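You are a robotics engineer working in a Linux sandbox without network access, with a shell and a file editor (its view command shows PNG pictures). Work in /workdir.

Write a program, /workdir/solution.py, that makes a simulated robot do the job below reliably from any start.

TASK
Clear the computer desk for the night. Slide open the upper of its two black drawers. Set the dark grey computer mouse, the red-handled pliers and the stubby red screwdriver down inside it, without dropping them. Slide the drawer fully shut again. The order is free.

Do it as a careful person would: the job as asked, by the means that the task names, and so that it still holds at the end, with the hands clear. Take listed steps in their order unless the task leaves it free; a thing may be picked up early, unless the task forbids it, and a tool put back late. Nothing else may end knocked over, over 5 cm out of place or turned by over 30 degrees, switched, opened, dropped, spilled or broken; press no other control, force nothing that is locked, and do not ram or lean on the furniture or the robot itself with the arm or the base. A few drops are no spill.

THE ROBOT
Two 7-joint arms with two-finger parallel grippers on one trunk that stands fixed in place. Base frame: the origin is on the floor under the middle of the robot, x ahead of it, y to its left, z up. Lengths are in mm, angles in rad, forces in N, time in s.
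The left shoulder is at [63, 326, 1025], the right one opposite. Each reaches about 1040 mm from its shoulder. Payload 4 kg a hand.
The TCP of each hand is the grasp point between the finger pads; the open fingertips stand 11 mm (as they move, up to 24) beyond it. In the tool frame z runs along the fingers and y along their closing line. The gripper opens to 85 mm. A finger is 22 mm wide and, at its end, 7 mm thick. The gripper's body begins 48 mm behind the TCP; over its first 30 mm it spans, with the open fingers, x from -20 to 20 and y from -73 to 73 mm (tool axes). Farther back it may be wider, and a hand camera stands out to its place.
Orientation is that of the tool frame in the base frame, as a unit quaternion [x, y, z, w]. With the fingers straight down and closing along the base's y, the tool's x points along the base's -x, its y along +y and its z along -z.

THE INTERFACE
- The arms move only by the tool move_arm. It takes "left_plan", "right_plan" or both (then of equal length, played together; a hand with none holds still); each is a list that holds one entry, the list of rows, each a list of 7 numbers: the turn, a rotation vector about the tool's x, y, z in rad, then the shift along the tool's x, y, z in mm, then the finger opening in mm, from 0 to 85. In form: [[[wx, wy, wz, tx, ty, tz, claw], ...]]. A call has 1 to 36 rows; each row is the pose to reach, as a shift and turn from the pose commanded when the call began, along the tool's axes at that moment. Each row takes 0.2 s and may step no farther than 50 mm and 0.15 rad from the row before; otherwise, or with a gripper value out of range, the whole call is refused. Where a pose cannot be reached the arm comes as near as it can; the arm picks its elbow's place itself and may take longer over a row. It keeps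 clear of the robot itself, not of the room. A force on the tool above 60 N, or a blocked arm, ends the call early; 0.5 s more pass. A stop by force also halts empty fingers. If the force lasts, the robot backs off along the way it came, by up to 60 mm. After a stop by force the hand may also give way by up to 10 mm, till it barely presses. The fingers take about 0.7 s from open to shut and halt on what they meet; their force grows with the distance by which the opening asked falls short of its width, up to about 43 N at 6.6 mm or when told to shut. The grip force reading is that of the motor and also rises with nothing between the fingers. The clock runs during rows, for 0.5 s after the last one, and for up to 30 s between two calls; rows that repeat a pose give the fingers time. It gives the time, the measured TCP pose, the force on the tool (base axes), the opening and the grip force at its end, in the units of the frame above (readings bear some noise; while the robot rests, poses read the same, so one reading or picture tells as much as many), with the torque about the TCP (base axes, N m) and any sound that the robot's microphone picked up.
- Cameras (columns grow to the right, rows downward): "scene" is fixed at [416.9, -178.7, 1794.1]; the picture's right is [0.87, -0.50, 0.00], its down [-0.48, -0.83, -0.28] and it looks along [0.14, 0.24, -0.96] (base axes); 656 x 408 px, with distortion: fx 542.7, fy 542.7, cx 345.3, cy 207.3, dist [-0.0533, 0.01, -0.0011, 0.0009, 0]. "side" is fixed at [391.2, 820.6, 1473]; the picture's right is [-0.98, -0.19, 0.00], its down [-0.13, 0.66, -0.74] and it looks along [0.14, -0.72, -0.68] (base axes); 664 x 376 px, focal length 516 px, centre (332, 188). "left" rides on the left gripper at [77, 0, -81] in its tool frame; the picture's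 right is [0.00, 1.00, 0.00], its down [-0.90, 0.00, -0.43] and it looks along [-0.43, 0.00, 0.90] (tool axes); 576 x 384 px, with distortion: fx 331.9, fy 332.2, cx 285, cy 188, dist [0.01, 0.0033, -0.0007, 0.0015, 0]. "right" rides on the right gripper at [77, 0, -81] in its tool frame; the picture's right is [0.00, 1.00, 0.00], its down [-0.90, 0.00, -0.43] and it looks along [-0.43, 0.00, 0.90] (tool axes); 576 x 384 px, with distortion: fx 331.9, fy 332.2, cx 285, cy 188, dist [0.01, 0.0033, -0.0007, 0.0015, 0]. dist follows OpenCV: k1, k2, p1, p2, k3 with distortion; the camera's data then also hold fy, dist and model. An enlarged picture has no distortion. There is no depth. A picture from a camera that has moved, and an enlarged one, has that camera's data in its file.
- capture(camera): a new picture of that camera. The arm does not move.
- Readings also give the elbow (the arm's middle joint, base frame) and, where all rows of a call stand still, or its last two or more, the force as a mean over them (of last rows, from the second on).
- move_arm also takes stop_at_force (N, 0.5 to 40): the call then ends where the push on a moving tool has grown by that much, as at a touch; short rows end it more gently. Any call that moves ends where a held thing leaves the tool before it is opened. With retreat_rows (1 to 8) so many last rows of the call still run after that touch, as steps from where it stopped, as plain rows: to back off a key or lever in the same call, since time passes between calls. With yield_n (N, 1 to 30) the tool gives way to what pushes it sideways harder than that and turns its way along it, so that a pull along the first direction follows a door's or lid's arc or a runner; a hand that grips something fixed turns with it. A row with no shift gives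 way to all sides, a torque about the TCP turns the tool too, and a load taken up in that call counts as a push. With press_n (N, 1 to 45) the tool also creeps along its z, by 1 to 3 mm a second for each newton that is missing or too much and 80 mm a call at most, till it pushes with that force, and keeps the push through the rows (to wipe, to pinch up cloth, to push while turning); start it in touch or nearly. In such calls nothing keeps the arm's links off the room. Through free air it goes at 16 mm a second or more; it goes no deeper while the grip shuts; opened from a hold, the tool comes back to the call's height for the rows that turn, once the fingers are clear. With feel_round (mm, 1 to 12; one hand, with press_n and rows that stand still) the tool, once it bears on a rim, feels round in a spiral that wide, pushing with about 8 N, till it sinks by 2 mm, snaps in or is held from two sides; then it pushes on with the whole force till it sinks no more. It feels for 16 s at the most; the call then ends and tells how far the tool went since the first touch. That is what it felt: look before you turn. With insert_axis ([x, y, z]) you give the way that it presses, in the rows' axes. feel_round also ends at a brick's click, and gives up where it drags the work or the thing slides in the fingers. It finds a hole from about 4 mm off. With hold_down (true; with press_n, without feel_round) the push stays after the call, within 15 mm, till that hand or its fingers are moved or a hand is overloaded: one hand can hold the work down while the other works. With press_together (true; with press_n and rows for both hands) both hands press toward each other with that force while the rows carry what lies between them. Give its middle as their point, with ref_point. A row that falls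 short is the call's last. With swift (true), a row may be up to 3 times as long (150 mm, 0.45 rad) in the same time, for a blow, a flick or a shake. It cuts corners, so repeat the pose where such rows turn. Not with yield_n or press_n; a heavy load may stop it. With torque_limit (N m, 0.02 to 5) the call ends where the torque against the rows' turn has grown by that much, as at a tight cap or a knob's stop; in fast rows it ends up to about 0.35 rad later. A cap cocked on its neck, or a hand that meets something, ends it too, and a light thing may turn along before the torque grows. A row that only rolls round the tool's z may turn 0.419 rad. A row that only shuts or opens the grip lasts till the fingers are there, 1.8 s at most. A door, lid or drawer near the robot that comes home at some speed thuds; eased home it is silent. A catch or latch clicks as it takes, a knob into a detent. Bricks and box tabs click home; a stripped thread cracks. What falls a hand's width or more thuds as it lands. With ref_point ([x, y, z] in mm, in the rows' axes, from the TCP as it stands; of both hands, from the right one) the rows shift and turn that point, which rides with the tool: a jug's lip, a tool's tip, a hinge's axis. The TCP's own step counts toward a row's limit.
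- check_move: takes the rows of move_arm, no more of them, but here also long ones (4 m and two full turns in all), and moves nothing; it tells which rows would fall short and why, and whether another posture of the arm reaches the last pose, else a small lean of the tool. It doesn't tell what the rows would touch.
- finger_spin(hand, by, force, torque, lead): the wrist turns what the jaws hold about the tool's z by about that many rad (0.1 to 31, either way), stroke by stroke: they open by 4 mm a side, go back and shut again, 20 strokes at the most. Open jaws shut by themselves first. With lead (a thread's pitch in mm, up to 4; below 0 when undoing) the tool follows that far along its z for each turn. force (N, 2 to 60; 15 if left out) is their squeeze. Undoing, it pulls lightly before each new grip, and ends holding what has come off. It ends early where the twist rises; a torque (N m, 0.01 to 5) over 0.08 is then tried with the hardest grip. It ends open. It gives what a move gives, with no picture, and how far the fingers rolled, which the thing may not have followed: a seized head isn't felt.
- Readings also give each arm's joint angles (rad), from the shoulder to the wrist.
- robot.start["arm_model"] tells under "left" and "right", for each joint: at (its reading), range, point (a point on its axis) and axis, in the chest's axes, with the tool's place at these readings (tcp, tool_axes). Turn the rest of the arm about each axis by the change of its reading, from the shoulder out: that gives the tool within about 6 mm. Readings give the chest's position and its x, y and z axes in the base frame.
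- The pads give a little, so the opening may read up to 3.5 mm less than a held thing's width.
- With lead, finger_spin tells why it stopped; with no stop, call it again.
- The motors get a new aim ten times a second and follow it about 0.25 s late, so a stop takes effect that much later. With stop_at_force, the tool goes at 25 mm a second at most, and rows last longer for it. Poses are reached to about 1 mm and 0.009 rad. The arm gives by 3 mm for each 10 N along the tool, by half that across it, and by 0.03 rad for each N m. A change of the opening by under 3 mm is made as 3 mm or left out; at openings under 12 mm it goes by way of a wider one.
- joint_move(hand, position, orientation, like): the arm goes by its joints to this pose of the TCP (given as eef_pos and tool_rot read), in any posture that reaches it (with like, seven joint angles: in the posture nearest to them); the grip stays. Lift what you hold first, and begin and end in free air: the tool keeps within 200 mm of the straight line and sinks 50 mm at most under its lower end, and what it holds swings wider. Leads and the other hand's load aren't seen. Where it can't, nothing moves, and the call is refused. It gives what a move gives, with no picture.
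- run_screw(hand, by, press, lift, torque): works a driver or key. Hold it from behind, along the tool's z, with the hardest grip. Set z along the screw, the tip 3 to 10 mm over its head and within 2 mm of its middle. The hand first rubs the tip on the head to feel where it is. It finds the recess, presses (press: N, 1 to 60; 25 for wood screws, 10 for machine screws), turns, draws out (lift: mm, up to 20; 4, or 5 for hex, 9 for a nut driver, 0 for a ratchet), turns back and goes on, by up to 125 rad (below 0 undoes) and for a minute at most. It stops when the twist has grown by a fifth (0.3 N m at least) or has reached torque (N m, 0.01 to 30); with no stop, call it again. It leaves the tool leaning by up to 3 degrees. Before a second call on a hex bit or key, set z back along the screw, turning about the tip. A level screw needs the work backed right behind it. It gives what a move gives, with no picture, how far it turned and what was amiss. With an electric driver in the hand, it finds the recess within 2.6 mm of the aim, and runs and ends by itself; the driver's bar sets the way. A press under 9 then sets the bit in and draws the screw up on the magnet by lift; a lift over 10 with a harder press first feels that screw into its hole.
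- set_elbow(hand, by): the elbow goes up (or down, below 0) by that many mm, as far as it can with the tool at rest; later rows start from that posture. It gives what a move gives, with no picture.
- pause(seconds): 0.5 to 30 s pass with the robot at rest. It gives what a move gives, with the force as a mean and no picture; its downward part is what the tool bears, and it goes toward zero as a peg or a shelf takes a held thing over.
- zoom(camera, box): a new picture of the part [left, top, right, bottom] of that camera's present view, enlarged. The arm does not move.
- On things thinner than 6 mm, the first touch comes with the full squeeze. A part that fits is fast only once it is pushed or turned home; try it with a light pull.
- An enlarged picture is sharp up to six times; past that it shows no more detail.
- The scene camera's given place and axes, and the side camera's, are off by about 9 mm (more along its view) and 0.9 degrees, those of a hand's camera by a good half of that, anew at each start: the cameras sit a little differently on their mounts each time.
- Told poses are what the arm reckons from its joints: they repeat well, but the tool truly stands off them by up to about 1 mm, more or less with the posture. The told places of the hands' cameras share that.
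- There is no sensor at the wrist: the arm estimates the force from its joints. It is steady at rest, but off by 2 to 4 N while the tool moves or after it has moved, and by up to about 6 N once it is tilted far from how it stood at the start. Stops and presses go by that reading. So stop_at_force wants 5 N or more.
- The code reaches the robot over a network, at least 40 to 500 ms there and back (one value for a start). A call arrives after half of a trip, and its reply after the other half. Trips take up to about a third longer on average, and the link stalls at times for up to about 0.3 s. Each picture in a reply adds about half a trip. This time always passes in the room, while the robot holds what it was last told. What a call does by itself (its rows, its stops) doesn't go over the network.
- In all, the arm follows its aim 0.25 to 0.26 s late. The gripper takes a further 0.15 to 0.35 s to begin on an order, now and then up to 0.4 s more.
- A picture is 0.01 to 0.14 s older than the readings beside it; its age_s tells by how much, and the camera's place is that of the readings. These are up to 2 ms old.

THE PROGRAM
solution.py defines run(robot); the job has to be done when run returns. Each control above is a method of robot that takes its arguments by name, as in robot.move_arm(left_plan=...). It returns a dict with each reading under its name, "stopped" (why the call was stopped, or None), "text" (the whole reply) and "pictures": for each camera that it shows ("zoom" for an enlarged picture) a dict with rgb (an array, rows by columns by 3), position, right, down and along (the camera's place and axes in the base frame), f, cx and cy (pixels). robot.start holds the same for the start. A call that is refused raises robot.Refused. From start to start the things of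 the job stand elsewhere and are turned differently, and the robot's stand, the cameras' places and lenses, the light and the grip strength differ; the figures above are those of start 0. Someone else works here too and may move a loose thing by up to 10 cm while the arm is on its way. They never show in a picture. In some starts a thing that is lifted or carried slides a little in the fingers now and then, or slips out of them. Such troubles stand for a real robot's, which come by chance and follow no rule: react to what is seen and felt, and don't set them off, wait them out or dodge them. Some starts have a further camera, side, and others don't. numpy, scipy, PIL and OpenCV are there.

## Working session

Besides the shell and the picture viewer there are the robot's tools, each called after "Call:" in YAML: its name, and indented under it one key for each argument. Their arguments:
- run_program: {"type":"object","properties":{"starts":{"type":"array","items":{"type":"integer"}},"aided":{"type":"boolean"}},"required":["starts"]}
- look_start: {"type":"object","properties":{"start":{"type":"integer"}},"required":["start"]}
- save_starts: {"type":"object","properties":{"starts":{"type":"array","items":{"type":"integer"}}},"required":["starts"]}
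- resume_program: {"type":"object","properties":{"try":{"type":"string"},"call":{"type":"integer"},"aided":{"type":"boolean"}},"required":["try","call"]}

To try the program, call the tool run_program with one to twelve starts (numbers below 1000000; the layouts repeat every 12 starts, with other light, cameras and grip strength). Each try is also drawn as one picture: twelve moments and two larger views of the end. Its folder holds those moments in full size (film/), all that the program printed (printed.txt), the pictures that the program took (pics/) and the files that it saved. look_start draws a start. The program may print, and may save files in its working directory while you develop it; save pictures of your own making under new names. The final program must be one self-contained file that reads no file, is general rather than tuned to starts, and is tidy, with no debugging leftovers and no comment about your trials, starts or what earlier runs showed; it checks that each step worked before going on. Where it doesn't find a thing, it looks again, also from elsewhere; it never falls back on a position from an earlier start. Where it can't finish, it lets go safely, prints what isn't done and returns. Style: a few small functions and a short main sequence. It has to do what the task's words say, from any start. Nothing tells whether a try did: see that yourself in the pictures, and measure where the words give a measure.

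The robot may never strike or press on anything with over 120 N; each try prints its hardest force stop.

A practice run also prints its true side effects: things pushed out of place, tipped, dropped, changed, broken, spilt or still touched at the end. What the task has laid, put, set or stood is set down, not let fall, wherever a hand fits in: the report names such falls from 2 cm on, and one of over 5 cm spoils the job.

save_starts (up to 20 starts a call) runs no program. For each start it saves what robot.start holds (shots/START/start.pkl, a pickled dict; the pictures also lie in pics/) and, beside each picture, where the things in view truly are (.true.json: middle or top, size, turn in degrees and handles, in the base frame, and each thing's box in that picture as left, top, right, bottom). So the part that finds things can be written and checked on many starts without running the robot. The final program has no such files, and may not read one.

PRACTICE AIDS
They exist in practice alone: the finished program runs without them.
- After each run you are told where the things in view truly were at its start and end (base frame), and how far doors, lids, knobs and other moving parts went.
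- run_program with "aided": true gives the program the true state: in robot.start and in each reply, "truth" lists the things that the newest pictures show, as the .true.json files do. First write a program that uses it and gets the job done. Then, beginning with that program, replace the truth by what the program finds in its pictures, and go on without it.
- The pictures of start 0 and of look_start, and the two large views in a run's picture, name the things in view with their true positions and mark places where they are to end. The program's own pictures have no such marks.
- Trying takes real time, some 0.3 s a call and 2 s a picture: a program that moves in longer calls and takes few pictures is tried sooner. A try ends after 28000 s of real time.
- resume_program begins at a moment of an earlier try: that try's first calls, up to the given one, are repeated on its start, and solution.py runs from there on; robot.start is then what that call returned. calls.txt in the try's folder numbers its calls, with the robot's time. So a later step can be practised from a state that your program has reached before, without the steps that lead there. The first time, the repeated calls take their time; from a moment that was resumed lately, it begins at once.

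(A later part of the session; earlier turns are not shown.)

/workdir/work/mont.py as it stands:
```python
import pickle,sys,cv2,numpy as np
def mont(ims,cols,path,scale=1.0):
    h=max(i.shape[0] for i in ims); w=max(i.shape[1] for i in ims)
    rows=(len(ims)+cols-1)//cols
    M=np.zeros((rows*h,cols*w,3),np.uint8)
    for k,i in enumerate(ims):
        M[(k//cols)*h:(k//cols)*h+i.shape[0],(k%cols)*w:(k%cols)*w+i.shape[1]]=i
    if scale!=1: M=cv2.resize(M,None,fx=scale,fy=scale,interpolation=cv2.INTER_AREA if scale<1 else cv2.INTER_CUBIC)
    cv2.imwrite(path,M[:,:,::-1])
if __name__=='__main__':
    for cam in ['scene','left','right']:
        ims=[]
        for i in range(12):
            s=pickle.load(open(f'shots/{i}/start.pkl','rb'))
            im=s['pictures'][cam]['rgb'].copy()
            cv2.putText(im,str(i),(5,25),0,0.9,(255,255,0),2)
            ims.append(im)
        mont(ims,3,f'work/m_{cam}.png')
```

View /workdir/work/m_scene.png

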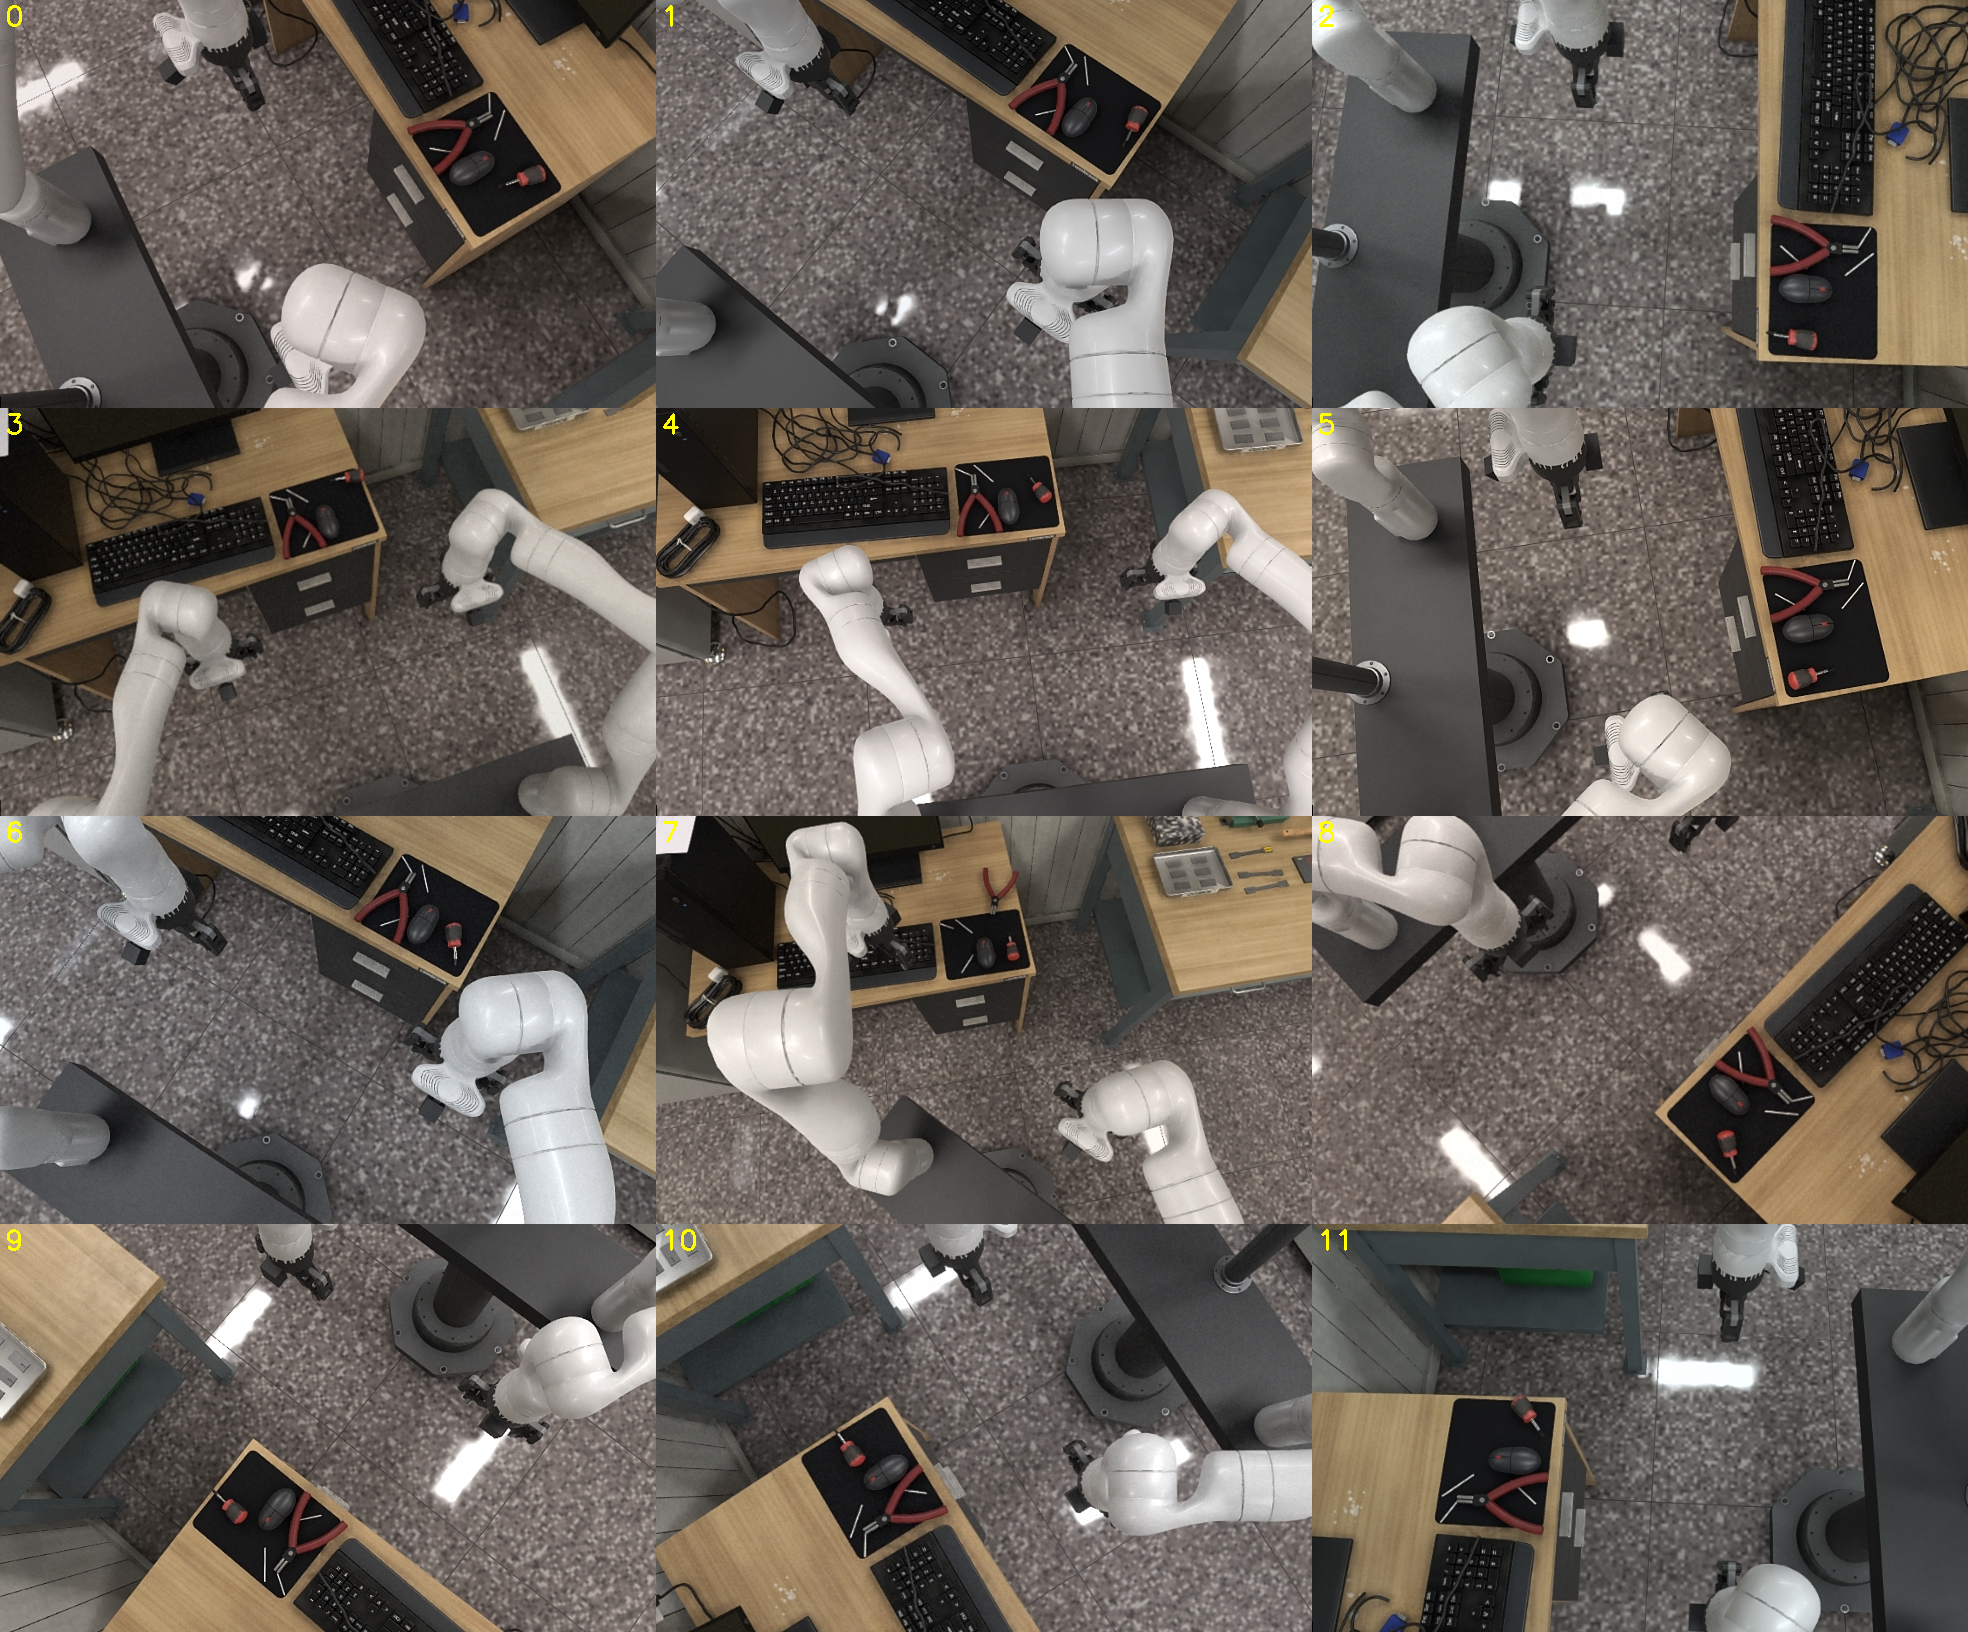

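View /workdir/work/m_right.png

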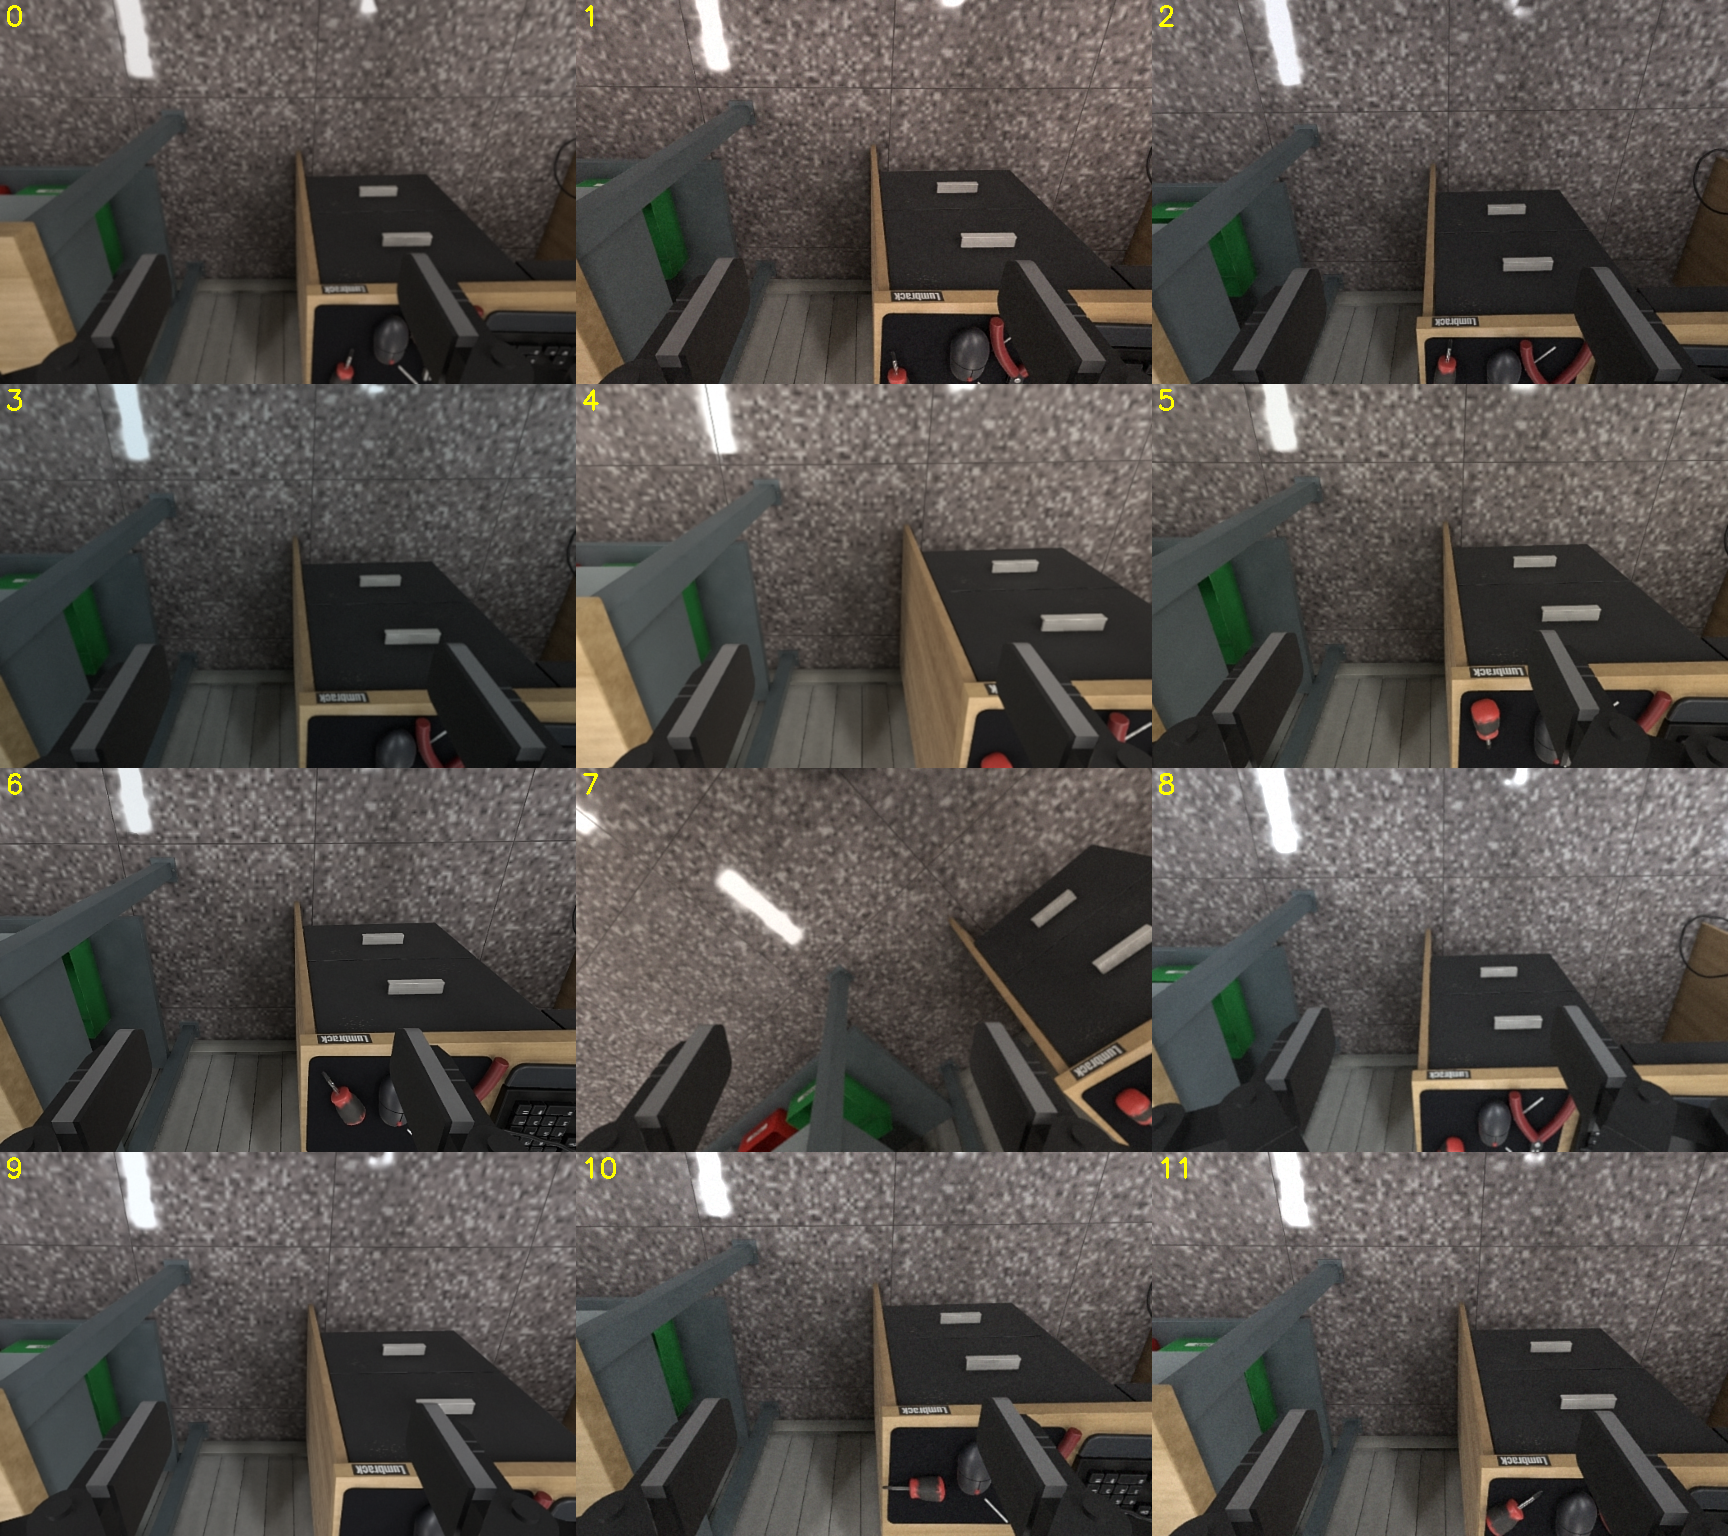

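```bash
cd /workdir; cat > work/base.py <<'E'
import numpy as np, cv2, pickle
from scipy.spatial.transform import Rotation as Rot

def unit(v):
    v=np.asarray(v,float); return v/np.linalg.norm(v)
def frame(z,y):
    z=unit(z); y=np.asarray(y,float); y=unit(y-z*(y@z)); return np.column_stack([np.cross(y,z),y,z])
def short(r,side):
    return 't=%.1f pos=%s F=%s w=%.1f g=%.1f q=%s elb=%s stop=%s'%(r['t'],r[side+'_eef_pos'],r[side+'_ft_force'],r[side+'_grip_width'],r[side+'_grasp_force'],r[side+'_joint angles'],r[side+'_elbow'],r['stopped'])
class Arm:
    def __init__(s,robot,side):
        s.robot=robot; s.side=side; s.take(robot.start); s.claw=min(85,s.r[side+'_grip_width'])
    def take(s,r):
        s.r=r; s.p=np.array(r[s.side+'_eef_pos']); s.R=Rot.from_quat(r[s.side+'_tool_rot']).as_matrix()
    def rows(s,way,step=40,turn=0.13,claw=None):
        claw=s.claw if claw is None else claw
        p,R=s.p,s.R; out=[]
        for q,Q in way:
            q=np.asarray(q,float); Q=R if Q is None else Q
            w=Rot.from_matrix(R.T@Q).as_rotvec()
            n=max(1,int(np.ceil(max(np.linalg.norm(q-p)/step,np.linalg.norm(w)/turn))))
            for k in range(1,n+1):
                Rk=R@Rot.from_rotvec(w*k/n).as_matrix()
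                out.append([*Rot.from_matrix(s.R.T@Rk).as_rotvec(),*(s.R.T@(p+(q-p)*k/n-s.p)),claw])
            p,R=q,Q
        return [[float(x) for x in r] for r in out]
    def go(s,p,R=None,step=40,claw=None,hold=0,**kw):
        rows=s.rows([(p,R)],step,claw=claw)
        rows+= [rows[-1]]*hold
        if len(rows)>36:
            R=s.R if R is None else R
            w=Rot.from_matrix(s.R.T@R).as_rotvec()
            s.go((s.p+np.asarray(p))/2,s.R@Rot.from_rotvec(w/2).as_matrix(),step,claw,**kw)
            return s.go(p,R,step,claw,hold,**kw)
        r=s.robot.move_arm(**{s.side+'_plan':[rows]},**kw)
        if claw is not None: s.claw=claw
        s.take(r); print('go',np.round(p,1),short(r,s.side)); return r
    def jm(s,p,R,like=None):
        kw={} if like is None else {'like':[float(x) for x in like]}
        r=s.robot.joint_move(hand=s.side,position=[float(x) for x in p],orientation=[float(x) for x in Rot.from_matrix(R).as_quat()],**kw)
        s.take(r); print('jm',np.round(p,1),short(r,s.side)); return r
def keep(pic,name):
    pickle.dump(pic,open(name+'.pkl','wb')); cv2.imwrite(name+'.png',pic['rgb'][:,:,::-1])
E
cat > work/kin.py <<'E'
import numpy as np,pickle
from scipy.spatial.transform import Rotation as Rot
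from scipy.optimize import least_squares
class Kin:
    def __init__(s,start,side):
        m=start['arm_model'][side]
        s.at=np.array(m['at']); s.rng=np.array(m['range']); s.c=np.array(start['chest position'])
        s.pt=np.array(m['point'])+s.c; s.ax=np.array(m['axis']); s.ax/=np.linalg.norm(s.ax,axis=1)[:,None]
        s.tcp=np.array(m['tcp'])+s.c; s.R0=np.array(m['tool_axes']).T
    def fk(s,q):
        R=np.eye(3); t=np.zeros(3); P=[];A=[]
        for i in range(7):
            p=R@s.pt[i]+t; a=R@s.ax[i]; P.append(p);A.append(a)
            Q=Rot.from_rotvec(a*(q[i]-s.at[i])).as_matrix()
            R=Q@R; t=Q@(t-p)+p
        return R@s.tcp+t,R@s.R0,np.array(P),np.array(A)
    def ik(s,p,R,q0,w=0.0):
        q=np.array(q0,float)
        for it in range(100):
            x,X,P,A=s.fk(q)
            e=np.r_[(p-x)/300,Rot.from_matrix(R@X.T).as_rotvec()]
            if np.linalg.norm(e)<1e-4: break
            J=np.vstack([np.cross(A,x-P).T/300,A.T])
            n=np.linalg.norm(e)
            if n>0.3: e=e*0.3/n
            dq=J.T@np.linalg.solve(J@J.T+1e-3*np.eye(6),e)
            q=np.clip(q+dq,s.rng[:,0]+0.03,s.rng[:,1]-0.03)
        x,X,P,A=s.fk(q)
        return q,np.linalg.norm(p-x),Rot.from_matrix(R@X.T).magnitude(),P
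E
cat > work/t1.py <<'E'
import sys; sys.path.insert(0,'work')
from kin import *; from base import frame
np.set_printoptions(precision=2,suppress=True,linewidth=200)
s=pickle.load(open('shots/0/start.pkl','rb'))
for side in ['left','right']:
  K=Kin(s,side)
  print(side,K.at,K.fk(K.at)[0])
  for tilt in [0,15,30,45]:
    for sg in [1,-1]:
      t=np.radians(tilt); R=frame([np.cos(t),0,-np.sin(t)],[0,0,sg])
      # follow from start
      q=K.at.copy(); p0,R0,_,_=K.fk(q); p1=np.array([650,50,600.])
      w=Rot.from_matrix(R0.T@R).as_rotvec()
      for k in range(1,21): q,e,a,P=K.ik(p0+(p1-p0)*k/20,R0@Rot.from_rotvec(w*k/20).as_matrix(),q)
      print(tilt,sg,'pre',q,round(e),round(a,2))
      for x in [781,600,450]:
        q,e,a,P=K.ik(np.array([x,50,589.]),R,q); print('     ',x,q,round(e),round(a,2),P[3],P[5])
E
python3 work/t1.py
```

```text
left [ 2.45 -0.81  1.45  1.54  0.81  1.68  2.2 ] [ 478.1  259.2 1049. ]
0 1 pre [ 3.02 -2.05  2.48  1.49  3.02  2.01  2.16] 256 0.53
      781 [ 3.02 -2.01  2.51  1.14  3.02  1.63  2.13] 287 0.51 [442.35 357.99 850.52] [484.89 187.32 589.92]
      600 [ 3.02 -2.12  2.48  1.54  3.02  2.01  2.12] 246 0.54 [420.12 355.49 808.03] [324.94 144.09 595.66]
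      450 [ 3.02 -2.17  2.48  1.72  3.02  2.01  1.96] 233 0.6 [409.51 354.22 791.2 ] [257.58 139.76 618.64]
0 -1 pre [ 3.02 -2.05  2.48  1.49  3.02  2.01 -0.99] 256 0.53
      781 [ 3.02 -2.01  2.51  1.14  3.02  1.63 -1.02] 287 0.51 [442.31 357.98 850.45] [484.88 187.34 589.83]
      600 [ 3.02 -2.12  2.48  1.54  3.02  2.01 -1.02] 246 0.54 [420.08 355.48 807.97] [324.93 144.09 595.58]
      450 [ 3.02 -2.17  2.48  1.72  3.02  2.01 -1.18] 233 0.6 [409.51 354.22 791.2 ] [257.62 139.8  618.56]
15 1 pre [ 3.02 -1.95  2.33  1.63  3.02  1.78  2.34] 161 0.32
      781 [ 3.02 -1.91  2.31  1.25  3.02  1.37  2.37] 176 0.31 [457.06 360.55 887.86] [508.82 140.33 669.52]
      600 [ 3.02 -2.02  2.34  1.71  3.02  1.93  2.31] 174 0.37 [440.72 358.48 847.12] [337.65 117.26 673.81]
      450 [ 3.02 -2.17  2.34  1.91  3.02  2.01  2.18] 164 0.46 [409.82 354.87 791.77] [237.25 115.07 684.23]
15 -1 pre [ 3.02 -1.95  2.33  1.63  3.02  1.78 -0.8 ] 161 0.32
      781 [ 3.02 -1.91  2.31  1.25  3.02  1.37 -0.78] 176 0.31 [457.04 360.55 887.81] [508.8  140.35 669.44]
      600 [ 3.02 -2.02  2.34  1.71  3.02  1.93 -0.83] 174 0.37 [440.69 358.48 847.06] [337.63 117.27 673.73]
      450 [ 3.02 -2.17  2.34  1.91  3.02  2.01 -0.96] 164 0.46 [409.82 354.87 791.77] [237.27 115.09 684.15]
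30 1 pre [ 3.02 -1.98  2.03  1.68  3.02  1.58  2.7 ] 43 0.08
      781 [ 3.02 -1.99  1.88  1.27  3.02  1.2   2.88] 53 0.08 [446.36 361.64 860.49] [529.17  81.62 743.94]
      600 [ 3.02 -2.01  2.09  1.77  3.02  1.72  2.62] 63 0.12 [442.4  359.96 851.09] [354.21  77.65 744.41]
      450 [ 3.02 -2.17  2.15  2.03  3.02  2.01  2.45] 99 0.26 [410.13 355.84 792.38] [240.63  94.86 747.55]
30 -1 pre [ 3.02 -1.98  2.03  1.68  3.02  1.58 -0.44] 43 0.08
      781 [ 3.02 -1.99  1.88  1.27  3.02  1.2  -0.26] 53 0.08 [446.36 361.63 860.48] [529.14  81.63 743.87]
      600 [ 3.02 -2.01  2.09  1.77  3.02  1.72 -0.52] 63 0.12 [442.38 359.95 851.06] [354.18  77.67 744.34]
      450 [ 3.02 -2.17  2.15  2.03  3.02  2.01 -0.69] 99 0.26 [410.13 355.84 792.38] [240.62  94.87 747.49]
45 1 pre [ 3.02 -1.97  1.8   1.66  2.78  1.5   2.98] 4 0.01
      781 [ 3.02 -1.82  1.92  1.22  2.57  1.07  3.02] 69 0.11 [468.2  363.98 927.2 ] [582.07  96.31 807.86]
      600 [ 3.02 -2.03  1.82  1.78  2.85  1.62  2.92] 6 0.01 [438.06 361.03 842.13] [384.12  53.17 808.01]
      450 [ 3.02 -2.17  1.89  2.09  2.98  2.01  2.74] 65 0.11 [410.36 357.35 792.98] [269.07  77.27 814.01]
45 -1 pre [ 3.02 -1.95  1.82  1.66  2.77  1.49 -0.19] 7 0.01
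      781 [ 3.02 -1.98  1.64  1.21  2.73  1.17  0.11] 49 0.06 [447.93 363.34 864.67] [577.4   82.5  807.97]
      600 [ 3.02 -2.1   1.76  1.78  2.9   1.64 -0.14] 0 0.0 [425.85 360.92 818.81] [381.25  49.89 807.95]
      450 [ 3.02 -2.17  1.89  2.09  2.98  2.01 -0.4 ] 65 0.11 [410.36 357.35 792.98] [269.04  77.28 813.96]
right [-0.12  0.33 -0.77  1.48  0.23  1.42  2.48] [ 432.7 -157.1 1069.5]
0 1 pre [ 1.04  1.86  0.18  1.07 -1.12 -1.33  1.68] 0 0.0
      781 [ 0.82  2.01  0.25  0.54 -1.09 -1.07  1.95] 0 0.0 [325.   -56.25 846.14] [471.5   49.83 588.93]
      600 [ 1.11  1.87  0.14  1.14 -1.17 -1.4   1.63] 0 0.0 [243.23  27.34 899.02] [290.5   49.82 588.97]
      450 [ 1.33  1.87 -0.04  1.32 -1.32 -1.62  1.53] 0 0.0 [160.93  59.82 902.63] [140.5   49.8  589.01]
0 -1 pre [1.01 1.86 0.13 1.07 2.07 1.36 1.7 ] 0 0.0
      781 [0.8  2.   0.2  0.54 2.1  1.08 1.96] 0 0.0 [329.1  -59.7  847.01] [471.5   50.15 589.09]
      600 [1.08 1.87 0.09 1.14 2.03 1.44 1.65] 0 0.0 [254.39  21.78 900.1 ] [290.5   50.18 589.04]
      450 [ 1.29  1.87 -0.08  1.32  1.87  1.66  1.55] 0 0.0 [175.12  55.52 901.53] [140.5   50.18 589.05]
15 1 pre [ 1.26  1.74  0.55  1.31 -1.35 -0.76  1.51] 0 0.0
      781 [ 0.98  1.83  0.61  0.87 -1.41 -0.64  1.8 ] 0 0.0 [291.3    3.95 914.79] [482.03  49.82 669.05]
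      600 [ 1.36  1.75  0.53  1.38 -1.41 -0.8   1.47] 0 0.0 [152.26  72.8  945.15] [301.04  49.81 669.1 ]
      450 [ 1.62  1.71  0.36  1.57 -1.59 -0.95  1.43] 0 0.0 [ 44.73  85.94 962.81] [151.04  49.81 669.1 ]
15 -1 pre [0.93 1.66 0.03 1.29 2.16 1.18 1.72] 0 0.0
      781 [0.77 1.77 0.08 0.86 2.16 0.91 1.96] 0 0.0 [360.84 -47.45 942.39] [482.07  50.16 669.18]
      600 [ 1.    1.67 -0.01  1.37  2.12  1.26  1.66] 0 0.0 [291.04  19.15 981.88] [301.06  50.18 669.14]
      450 [ 1.21  1.69 -0.16  1.55  1.95  1.49  1.54] 0 0.0 [213.6   58.91 977.18] [151.05  50.18 669.15]
30 1 pre [ 1.42  1.76  0.97  1.42 -0.89 -0.12  0.82] 0 0.0
      781 [ 1.14  1.89  1.24  0.98 -0.94  0.11  0.8 ] 0 0.0 [233.2   27.47 885.53] [513.01  49.82 743.84]
      600 [ 1.53  1.77  0.93  1.51 -1.02 -0.15  0.87] 0 0.0 [ 84.43  80.5  935.23] [332.01  49.82 743.83]
      450 [ 1.99  1.88  1.    1.74 -1.27  0.06  0.8 ] 0 0.0 [-94.23  38.91 893.64] [182.01  49.83 743.84]
30 -1 pre [ 0.82  1.49 -0.08  1.4   2.17  0.95  1.86] 0 0.0
      781 [ 0.68  1.61 -0.03  0.95  2.06  0.69  2.18] 0 0.0 [ 389.34  -68.48 1007.48] [513.02  50.13 743.84]
      600 [ 0.89  1.51 -0.09  1.49  2.15  1.03  1.77] 0 0.0 [ 328.21   -6.84 1052.99] [331.99  50.18 743.8 ]
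      450 [ 1.1   1.52 -0.21  1.71  2.02  1.27  1.59] 0 0.0 [ 256.35   41.49 1049.19] [181.97  50.17 743.8 ]
45 1 pre [ 1.2   1.5   0.73  1.4  -0.18 -0.04  0.5 ] 0 0.0
      781 [ 0.91  1.6   0.7   0.9  -0.1   0.19  0.57] 0 0.0 [ 325.01   -3.43 1007.32] [562.24  49.85 807.94]
      600 [ 1.32  1.52  0.74  1.52 -0.21 -0.09  0.43] 0 0.0 [ 173.25   75.01 1042.42] [381.25  49.87 807.95]
      450 [ 1.67  1.52  0.74  1.8  -0.37 -0.13  0.32] 0 0.0 [  24.92   89.06 1041.97] [231.26  49.89 807.96]
45 -1 pre [ 0.69  1.38 -0.19  1.38  1.99  0.7   2.19] 0 0.0
      781 [ 0.58  1.54 -0.17  0.88  1.62  0.53  2.77] 0 0.0 [ 414.91 -104.13 1039.01] [562.25  50.05 807.96]
      600 [ 0.83  1.37 -0.05  1.5   2.01  0.67  1.96] 0 0.0 [ 340.88  -28.2  1109.74] [381.21  50.16 807.91]
      450 [ 1.03  1.35 -0.16  1.77  2.    0.92  1.68] 0 0.0 [ 276.37   18.97 1117.48] [231.18  50.18 807.88]
```

```bash
cd /workdir; cat > work/e1.py <<'E'
def run(robot):
    a=Arm(robot,'right')
    T={t['name']:t for t in robot.start['truth']}
    print(T.keys())
    h=np.array(T['desk upper drawer']['handles'][0])
    # straight-down camera over the mat
    t=np.radians(25.5)
    R=frame([-np.sin(t),0,-np.cos(t)],[0,1,0])
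    Rd=frame([0,0,-1],[0,1,0])
    a.go([820,60,960],Rd); r=robot.capture(camera='right'); print(r.keys(), r['pictures'].keys()); keep(r['pictures']['right'],'top1')
    print(r['text'])
    a.go([880,60,880],Rd); r=robot.capture(camera='right'); keep(r['pictures']['right'],'top2')
    r=robot.zoom(camera='right',box=[144,96,432,288]); keep(r['pictures']['zoom'],'top2z'); print({k:(v if k!='rgb' else v.shape) for k,v in r['pictures']['zoom'].items()})
    r=a.go([600,0,900],Rd); print(r.keys(),r['pictures'].keys()); print(r['text'])
    t=np.radians(45)
    R=frame([np.cos(t),0,-np.sin(t)],[0,0,-1])
    a.go([600,50,750],R)
    r=robot.capture(camera='right'); keep(r['pictures']['right'],'h1')
    a.go(h-R[:,2]*70,R)
    r=robot.capture(camera='right'); keep(r['pictures']['right'],'h2')
    r=robot.capture(camera='side'); keep(r['pictures']['side'],'h2s')
    t=np.radians(10)
    R=frame([np.cos(t),0,-np.sin(t)],[0,0,-1])
    a.go(h-R[:,2]*70,R)
    r=robot.capture(camera='right'); keep(r['pictures']['right'],'h3')
    a.go(h-R[:,2]*70+[0,-80,0],R)
    r=robot.capture(camera='right'); keep(r['pictures']['right'],'h4')
    a.go(h-R[:,2]*70+[0,80,0],R)
    r=robot.capture(camera='right'); keep(r['pictures']['right'],'h5')
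E
cat work/base.py work/e1.py > solution.py
```

```text
(no output)
```

Call:
run_program:
  starts: [0]
  aided: true

```text
start 0: the program ran to its end; ended at 17 s after 17 calls; force stops 0; side effects: none; picture: runs/002_start0/film.png
truly, at the start (base frame, mm): desk upper drawer middle [902.0, 95.0, 542.0], slid to 0.0 (shut 0.0, open 362.0); computer mouse middle [820.0, 20.0, 770.0], turned 0.0 degrees; pliers middle [836.0, 126.0, 762.0], turned 0.0 degrees; stubby screwdriver middle [893.0, -50.0, 769.0], turned 168.0 degrees
truly, at the end (base frame, mm): desk upper drawer middle [902.0, 95.0, 542.0], slid to 0.0 (shut 0.0, open 362.0); computer mouse middle [820.0, 20.0, 770.0], turned 0.0 degrees; pliers middle [836.0, 126.0, 762.0], turned 0.0 degrees; stubby screwdriver middle [893.0, -50.0, 769.0], turned 168.0 degrees; loose cable tie middle [799.0, 79.0, 754.0]; pliers' moving handle middle [817.0, 71.0, 764.0], turned to -0.0 degrees (shut 0.0, open 25.0); mouse mat middle [859.0, 20.0, 751.0], turned 0.0 degrees; loose cable tie middle [938.0, 125.0, 754.0]; loose cable tie middle [928.0, 72.0, 754.0]; keyboard enter key middle [874.0, 361.0, 774.0], slid to -0.0 (shut 0.0, open 3.0); computer keyboard middle [863.0, 413.0, 765.0], turned -92.0 degrees; loose data lead middle [958.0, 334.0, 778.0]; desk lower drawer middle [912.0, 96.0, 306.0], slid to 0.0 (shut 0.0, open 362.0); video plug middle [1003.0, 337.0, 758.0], turned -30.0 degrees
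truly, parts that move: desk upper drawer slides from 0 (shut) to 362 (open) mm: 0 at the start, 0 to 0 on the way, 0 at the end; pliers' moving handle turns from 0 (shut) to 25 (open) degrees: -0 at the start, -0 to -0 on the way, -0 at the end; keyboard enter key slides from 0 (shut) to 3 (open) mm: -0 at the start, -0 to -0 on the way, -0 at the end; desk lower drawer slides from 0 (shut) to 362 (open) mm: 0 at the start, 0 to 0 on the way, 0 at the end
 stop=None
{'position': array([ 590.1,  -26.3, 1081.4]), 'right': array([0.    , 1.    , 0.0026]), 'down': array([ 0.9002, -0.0011,  0.4354]), 'along': array([ 0.4354,  0.0023, -0.9002]), 'f': 665.0, 'cx': 282.5, 'cy': 183.8, 'age_s': 0.03, 'rgb': (384, 576, 3)}
go [600   0 900] t=6.0 pos=[599.5, -0.6, 900.9] F=[0.5, 1.8, 2.8] w=85.2 g=0.1 q=[0.326, 0.96, -0.593, 0.925, 0.49, 1.367, 2.34] elb=[386.1, -226.0, 1269.0] stop=None
dict_keys(['stopped', 'text', 't', 'left_eef_pos', 'left_tool_rot', 'left_ft_force', 'left_torque', 'left_grip_width', 'left_grasp_force', 'left_joint angles', 'left_elbow', 'right_eef_pos', 'right_tool_rot', 'right_ft_force', 'right_torque', 'right_grip_width', 'right_grasp_force', 'right_joint angles', 'right_elbow', "right joints allow a turn about the tool's z of", 'chest position', 'chest axes', 'truth', 'pictures']) dict_keys([])
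t: 6.0
left_eef_pos: [478.0, 259.2, 1048.7]
left_tool_rot: [-0.001, 1.0, 0.0, 0.0]
left_ft_force: [0.2, -0.1, 0.2]
left_torque: [0.01, 0.08, 0.06]
left_grip_width: 85.2
left_grasp_force: 0.2
left_joint angles: [2.447, -0.81, 1.449, 1.541, 0.808, 1.679, 2.201]
left_elbow: [298.0, 514.1, 1320.3]
right_eef_pos: [599.5, -0.6, 900.9]
right_tool_rot: [0.0, 1.0, 0.0, 0.003]
right_ft_force: [0.5, 1.8, 2.8]
right_torque: [-0.22, 0.24, 0.02]
right_grip_width: 85.2
right_grasp_force: 0.1
right_joint angles: [0.326, 0.96, -0.593, 0.925, 0.49, 1.367, 2.34]
right_elbow: [386.1, -226.0, 1269.0]
right joints allow a turn about the tool's z of: [5.934, -0.873]
chest position: [-0.0, 0.0, 1025.0]
chest axes: [[1.0, 0.0, 0.0001], [0.0, 1.0, 0.0], [-0.0001, 0.0, 1.0]]
go [600  50 750] t=9.4 pos=[599.7, 50.2, 749.3] F=[-0.6, 1.3, 3.6] w=85.2 g=0.0 q=[0.726, 1.026, -0.223, 1.653, 1.784, 0.728, 2.323] elb=[332.0, -95.1, 1243.9] stop=None
go [681.5  93.  638.5] t=11.4 pos=[680.9, 93.2, 639.0] F=[-2.4, 0.1, 4.2] w=85.2 g=0.0 q=[0.721, 1.356, -0.176, 1.211, 1.735, 0.654, 2.47] elb=[371.9, -63.0, 1114.9] stop=None
go [662.1  93.  601.2] t=13.4 pos=[662.4, 93.3, 601.5] F=[-3.5, -1.5, 1.8] w=85.2 g=0.0 q=[0.958, 1.742, 0.005, 1.066, 2.105, 1.208, 1.857] elb=[303.0, 6.0, 953.0] stop=None
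go [662.1  13.  601.2] t=14.7 pos=[662.5, 13.0, 601.1] F=[-4.0, 0.5, 3.1] w=85.2 g=0.2 q=[0.892, 1.705, 0.061, 1.321, 2.229, 1.276, 1.625] elb=[325.9, -8.9, 968.0] stop=None
go [662.1 173.  601.2] t=16.6 pos=[661.8, 172.6, 600.5] F=[-3.8, -1.1, 2.6] w=85.2 g=0.1 q=[1.014, 1.847, -0.065, 0.688, 1.984, 1.157, 2.159] elb=[277.9, 10.9, 911.1] stop=None
```

```bash
cd /workdir; ls -R runs/002_start0 | head -80; cat runs/002_start0/calls.txt; head -c 1500 runs/002_start0/printed.txt; cat > work/m.py <<'E'
import sys,cv2
sys.path.insert(0,'/workdir/work')
from mont import mont
out=sys.argv[1]; cols=int(sys.argv[2]); sc=float(sys.argv[3])
ims=[]
for f in sys.argv[4:]:
    im=cv2.imread(f)[:,:,::-1].copy()
    cv2.putText(im,'/'.join(f.split('/')[-3:])[-34:],(3,14),0,0.45,(255,255,0),1)
    ims.append(im)
mont(ims,cols,out,sc)
E
```

```text
runs/002_start0:
calls.txt
film
film.png
h1.pkl
h1.png
h2.pkl
h2.png
h2s.pkl
h2s.png
h3.pkl
h3.png
h4.pkl
h4.png
h5.pkl
h5.png
pics
printed.txt
solution.py
top1.pkl
top1.png
top2.pkl
top2.png
top2z.pkl
top2z.png

runs/002_start0/film:
00_0s.png
01_0s.png
02_6s.png
03_6s.png
04_6s.png
05_11s.png
06_11s.png
07_17s.png
08_17s.png
09_17s.png
10_17s.png
11_17s.png

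runs/002_start0/pics:
000_left.json
000_left.png
000_right.json
000_right.png
000_scene.json
000_scene.png
000_side.json
000_side.png
002_right.json
002_right.png
004_right.json
004_right.png
005_zoom.json
005_zoom.png
009_right.json
009_right.png
012_right.json
012_right.png
013_side.json
013_side.png
015_right.json
015_right.png
017_right.json
017_right.png
020_right.json
020_right.png
1 3.0 s move_arm
2 3.1 s capture
3 4.0 s move_arm
4 4.0 s capture
5 4.2 s zoom
6 6.0 s move_arm
7 9.4 s move_arm
8 9.5 s capture
9 11.4 s move_arm
10 11.4 s capture
11 11.6 s capture
12 13.4 s move_arm
13 13.5 s capture
14 14.7 s move_arm
15 14.8 s capture
16 16.6 s move_arm
17 16.7 s capture
dict_keys(['desk upper drawer', 'computer mouse', 'pliers', 'stubby screwdriver'])
go [820  60 960] t=3.0 pos=[665.3, -26.6, 1002.7] F=[1.0, 2.3, 2.9] w=85.2 g=0.1 q=[0.454, 1.161, -0.548, 0.047, 0.538, 1.937, 2.66] elb=[408.1, -167.0, 1195.9] stop=None
dict_keys(['stopped', 'text', 'taken', 'truth', 'pictures']) dict_keys(['right'])
taken
go [880  60 880] t=4.0 pos=[667.4, -25.6, 1000.5] F=[0.4, 1.6, 3.1] w=85.2 g=0.0 q=[0.459, 1.173, -0.545, 0.021, 0.539, 1.944, 2.669] elb=[409.1, -164.0, 1191.1] stop=None
{'position': array([ 590.1,  -26.3, 1081.4]), 'right': array([0.    , 1.    , 0.0026]), 'down': array([ 0.9002, -0.0011,  0.4354]), 'along': array([ 0.4354,  0.0023, -0.9002]), 'f': 665.0, 'cx': 282.5, 'cy': 183.8, 'age_s': 0.03, 'rgb': (384, 576, 3)}
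go [600   0 900] t=6.0 pos=[599.5, -0.6, 900.9] F=[0.5, 1.8, 2.8] w=85.2 g=0.1 q=[0.326, 0.96, -0.593, 0.925, 0.49, 1.367, 2.34] elb=[386.1, -226.0, 1269.0] stop=None
dict_keys(['stopped', 'text', 't', 'left_eef_pos', 'left_tool_rot', 'left_ft_force', 'left_torque', 'left_grip_width', 'left_grasp_force', 'left_joint angles', 'left_elbow', 'right_eef_pos', 'right_tool_rot', 'right_ft_force', 'right_torque', 'right_grip_width', 'right_grasp_force', 'right_joint angles', 'right_elbow', "right joints allow a turn about the tool's z of", 'chest position', 'chest axes', 'truth', 'pictures']) dict_keys([])
t: 6.0
left_eef_pos: [478.0, 259.2, 1048.7]
left_tool_rot: [-0.001, 1.0, 0.0, 0.0]
left_ft_force: [0.2, -0.1, 0.2]
left_torque:
```

```bash
cd /workdir; d=runs/002_start0; python3 work/m.py work/v.png 3 1 $d/top2.png $d/h1.png $d/h2.png $d/h3.png $d/h4.png $d/h5.png $d/h2s.png $d/film/11_17s.png
```

```text
(no output)
```

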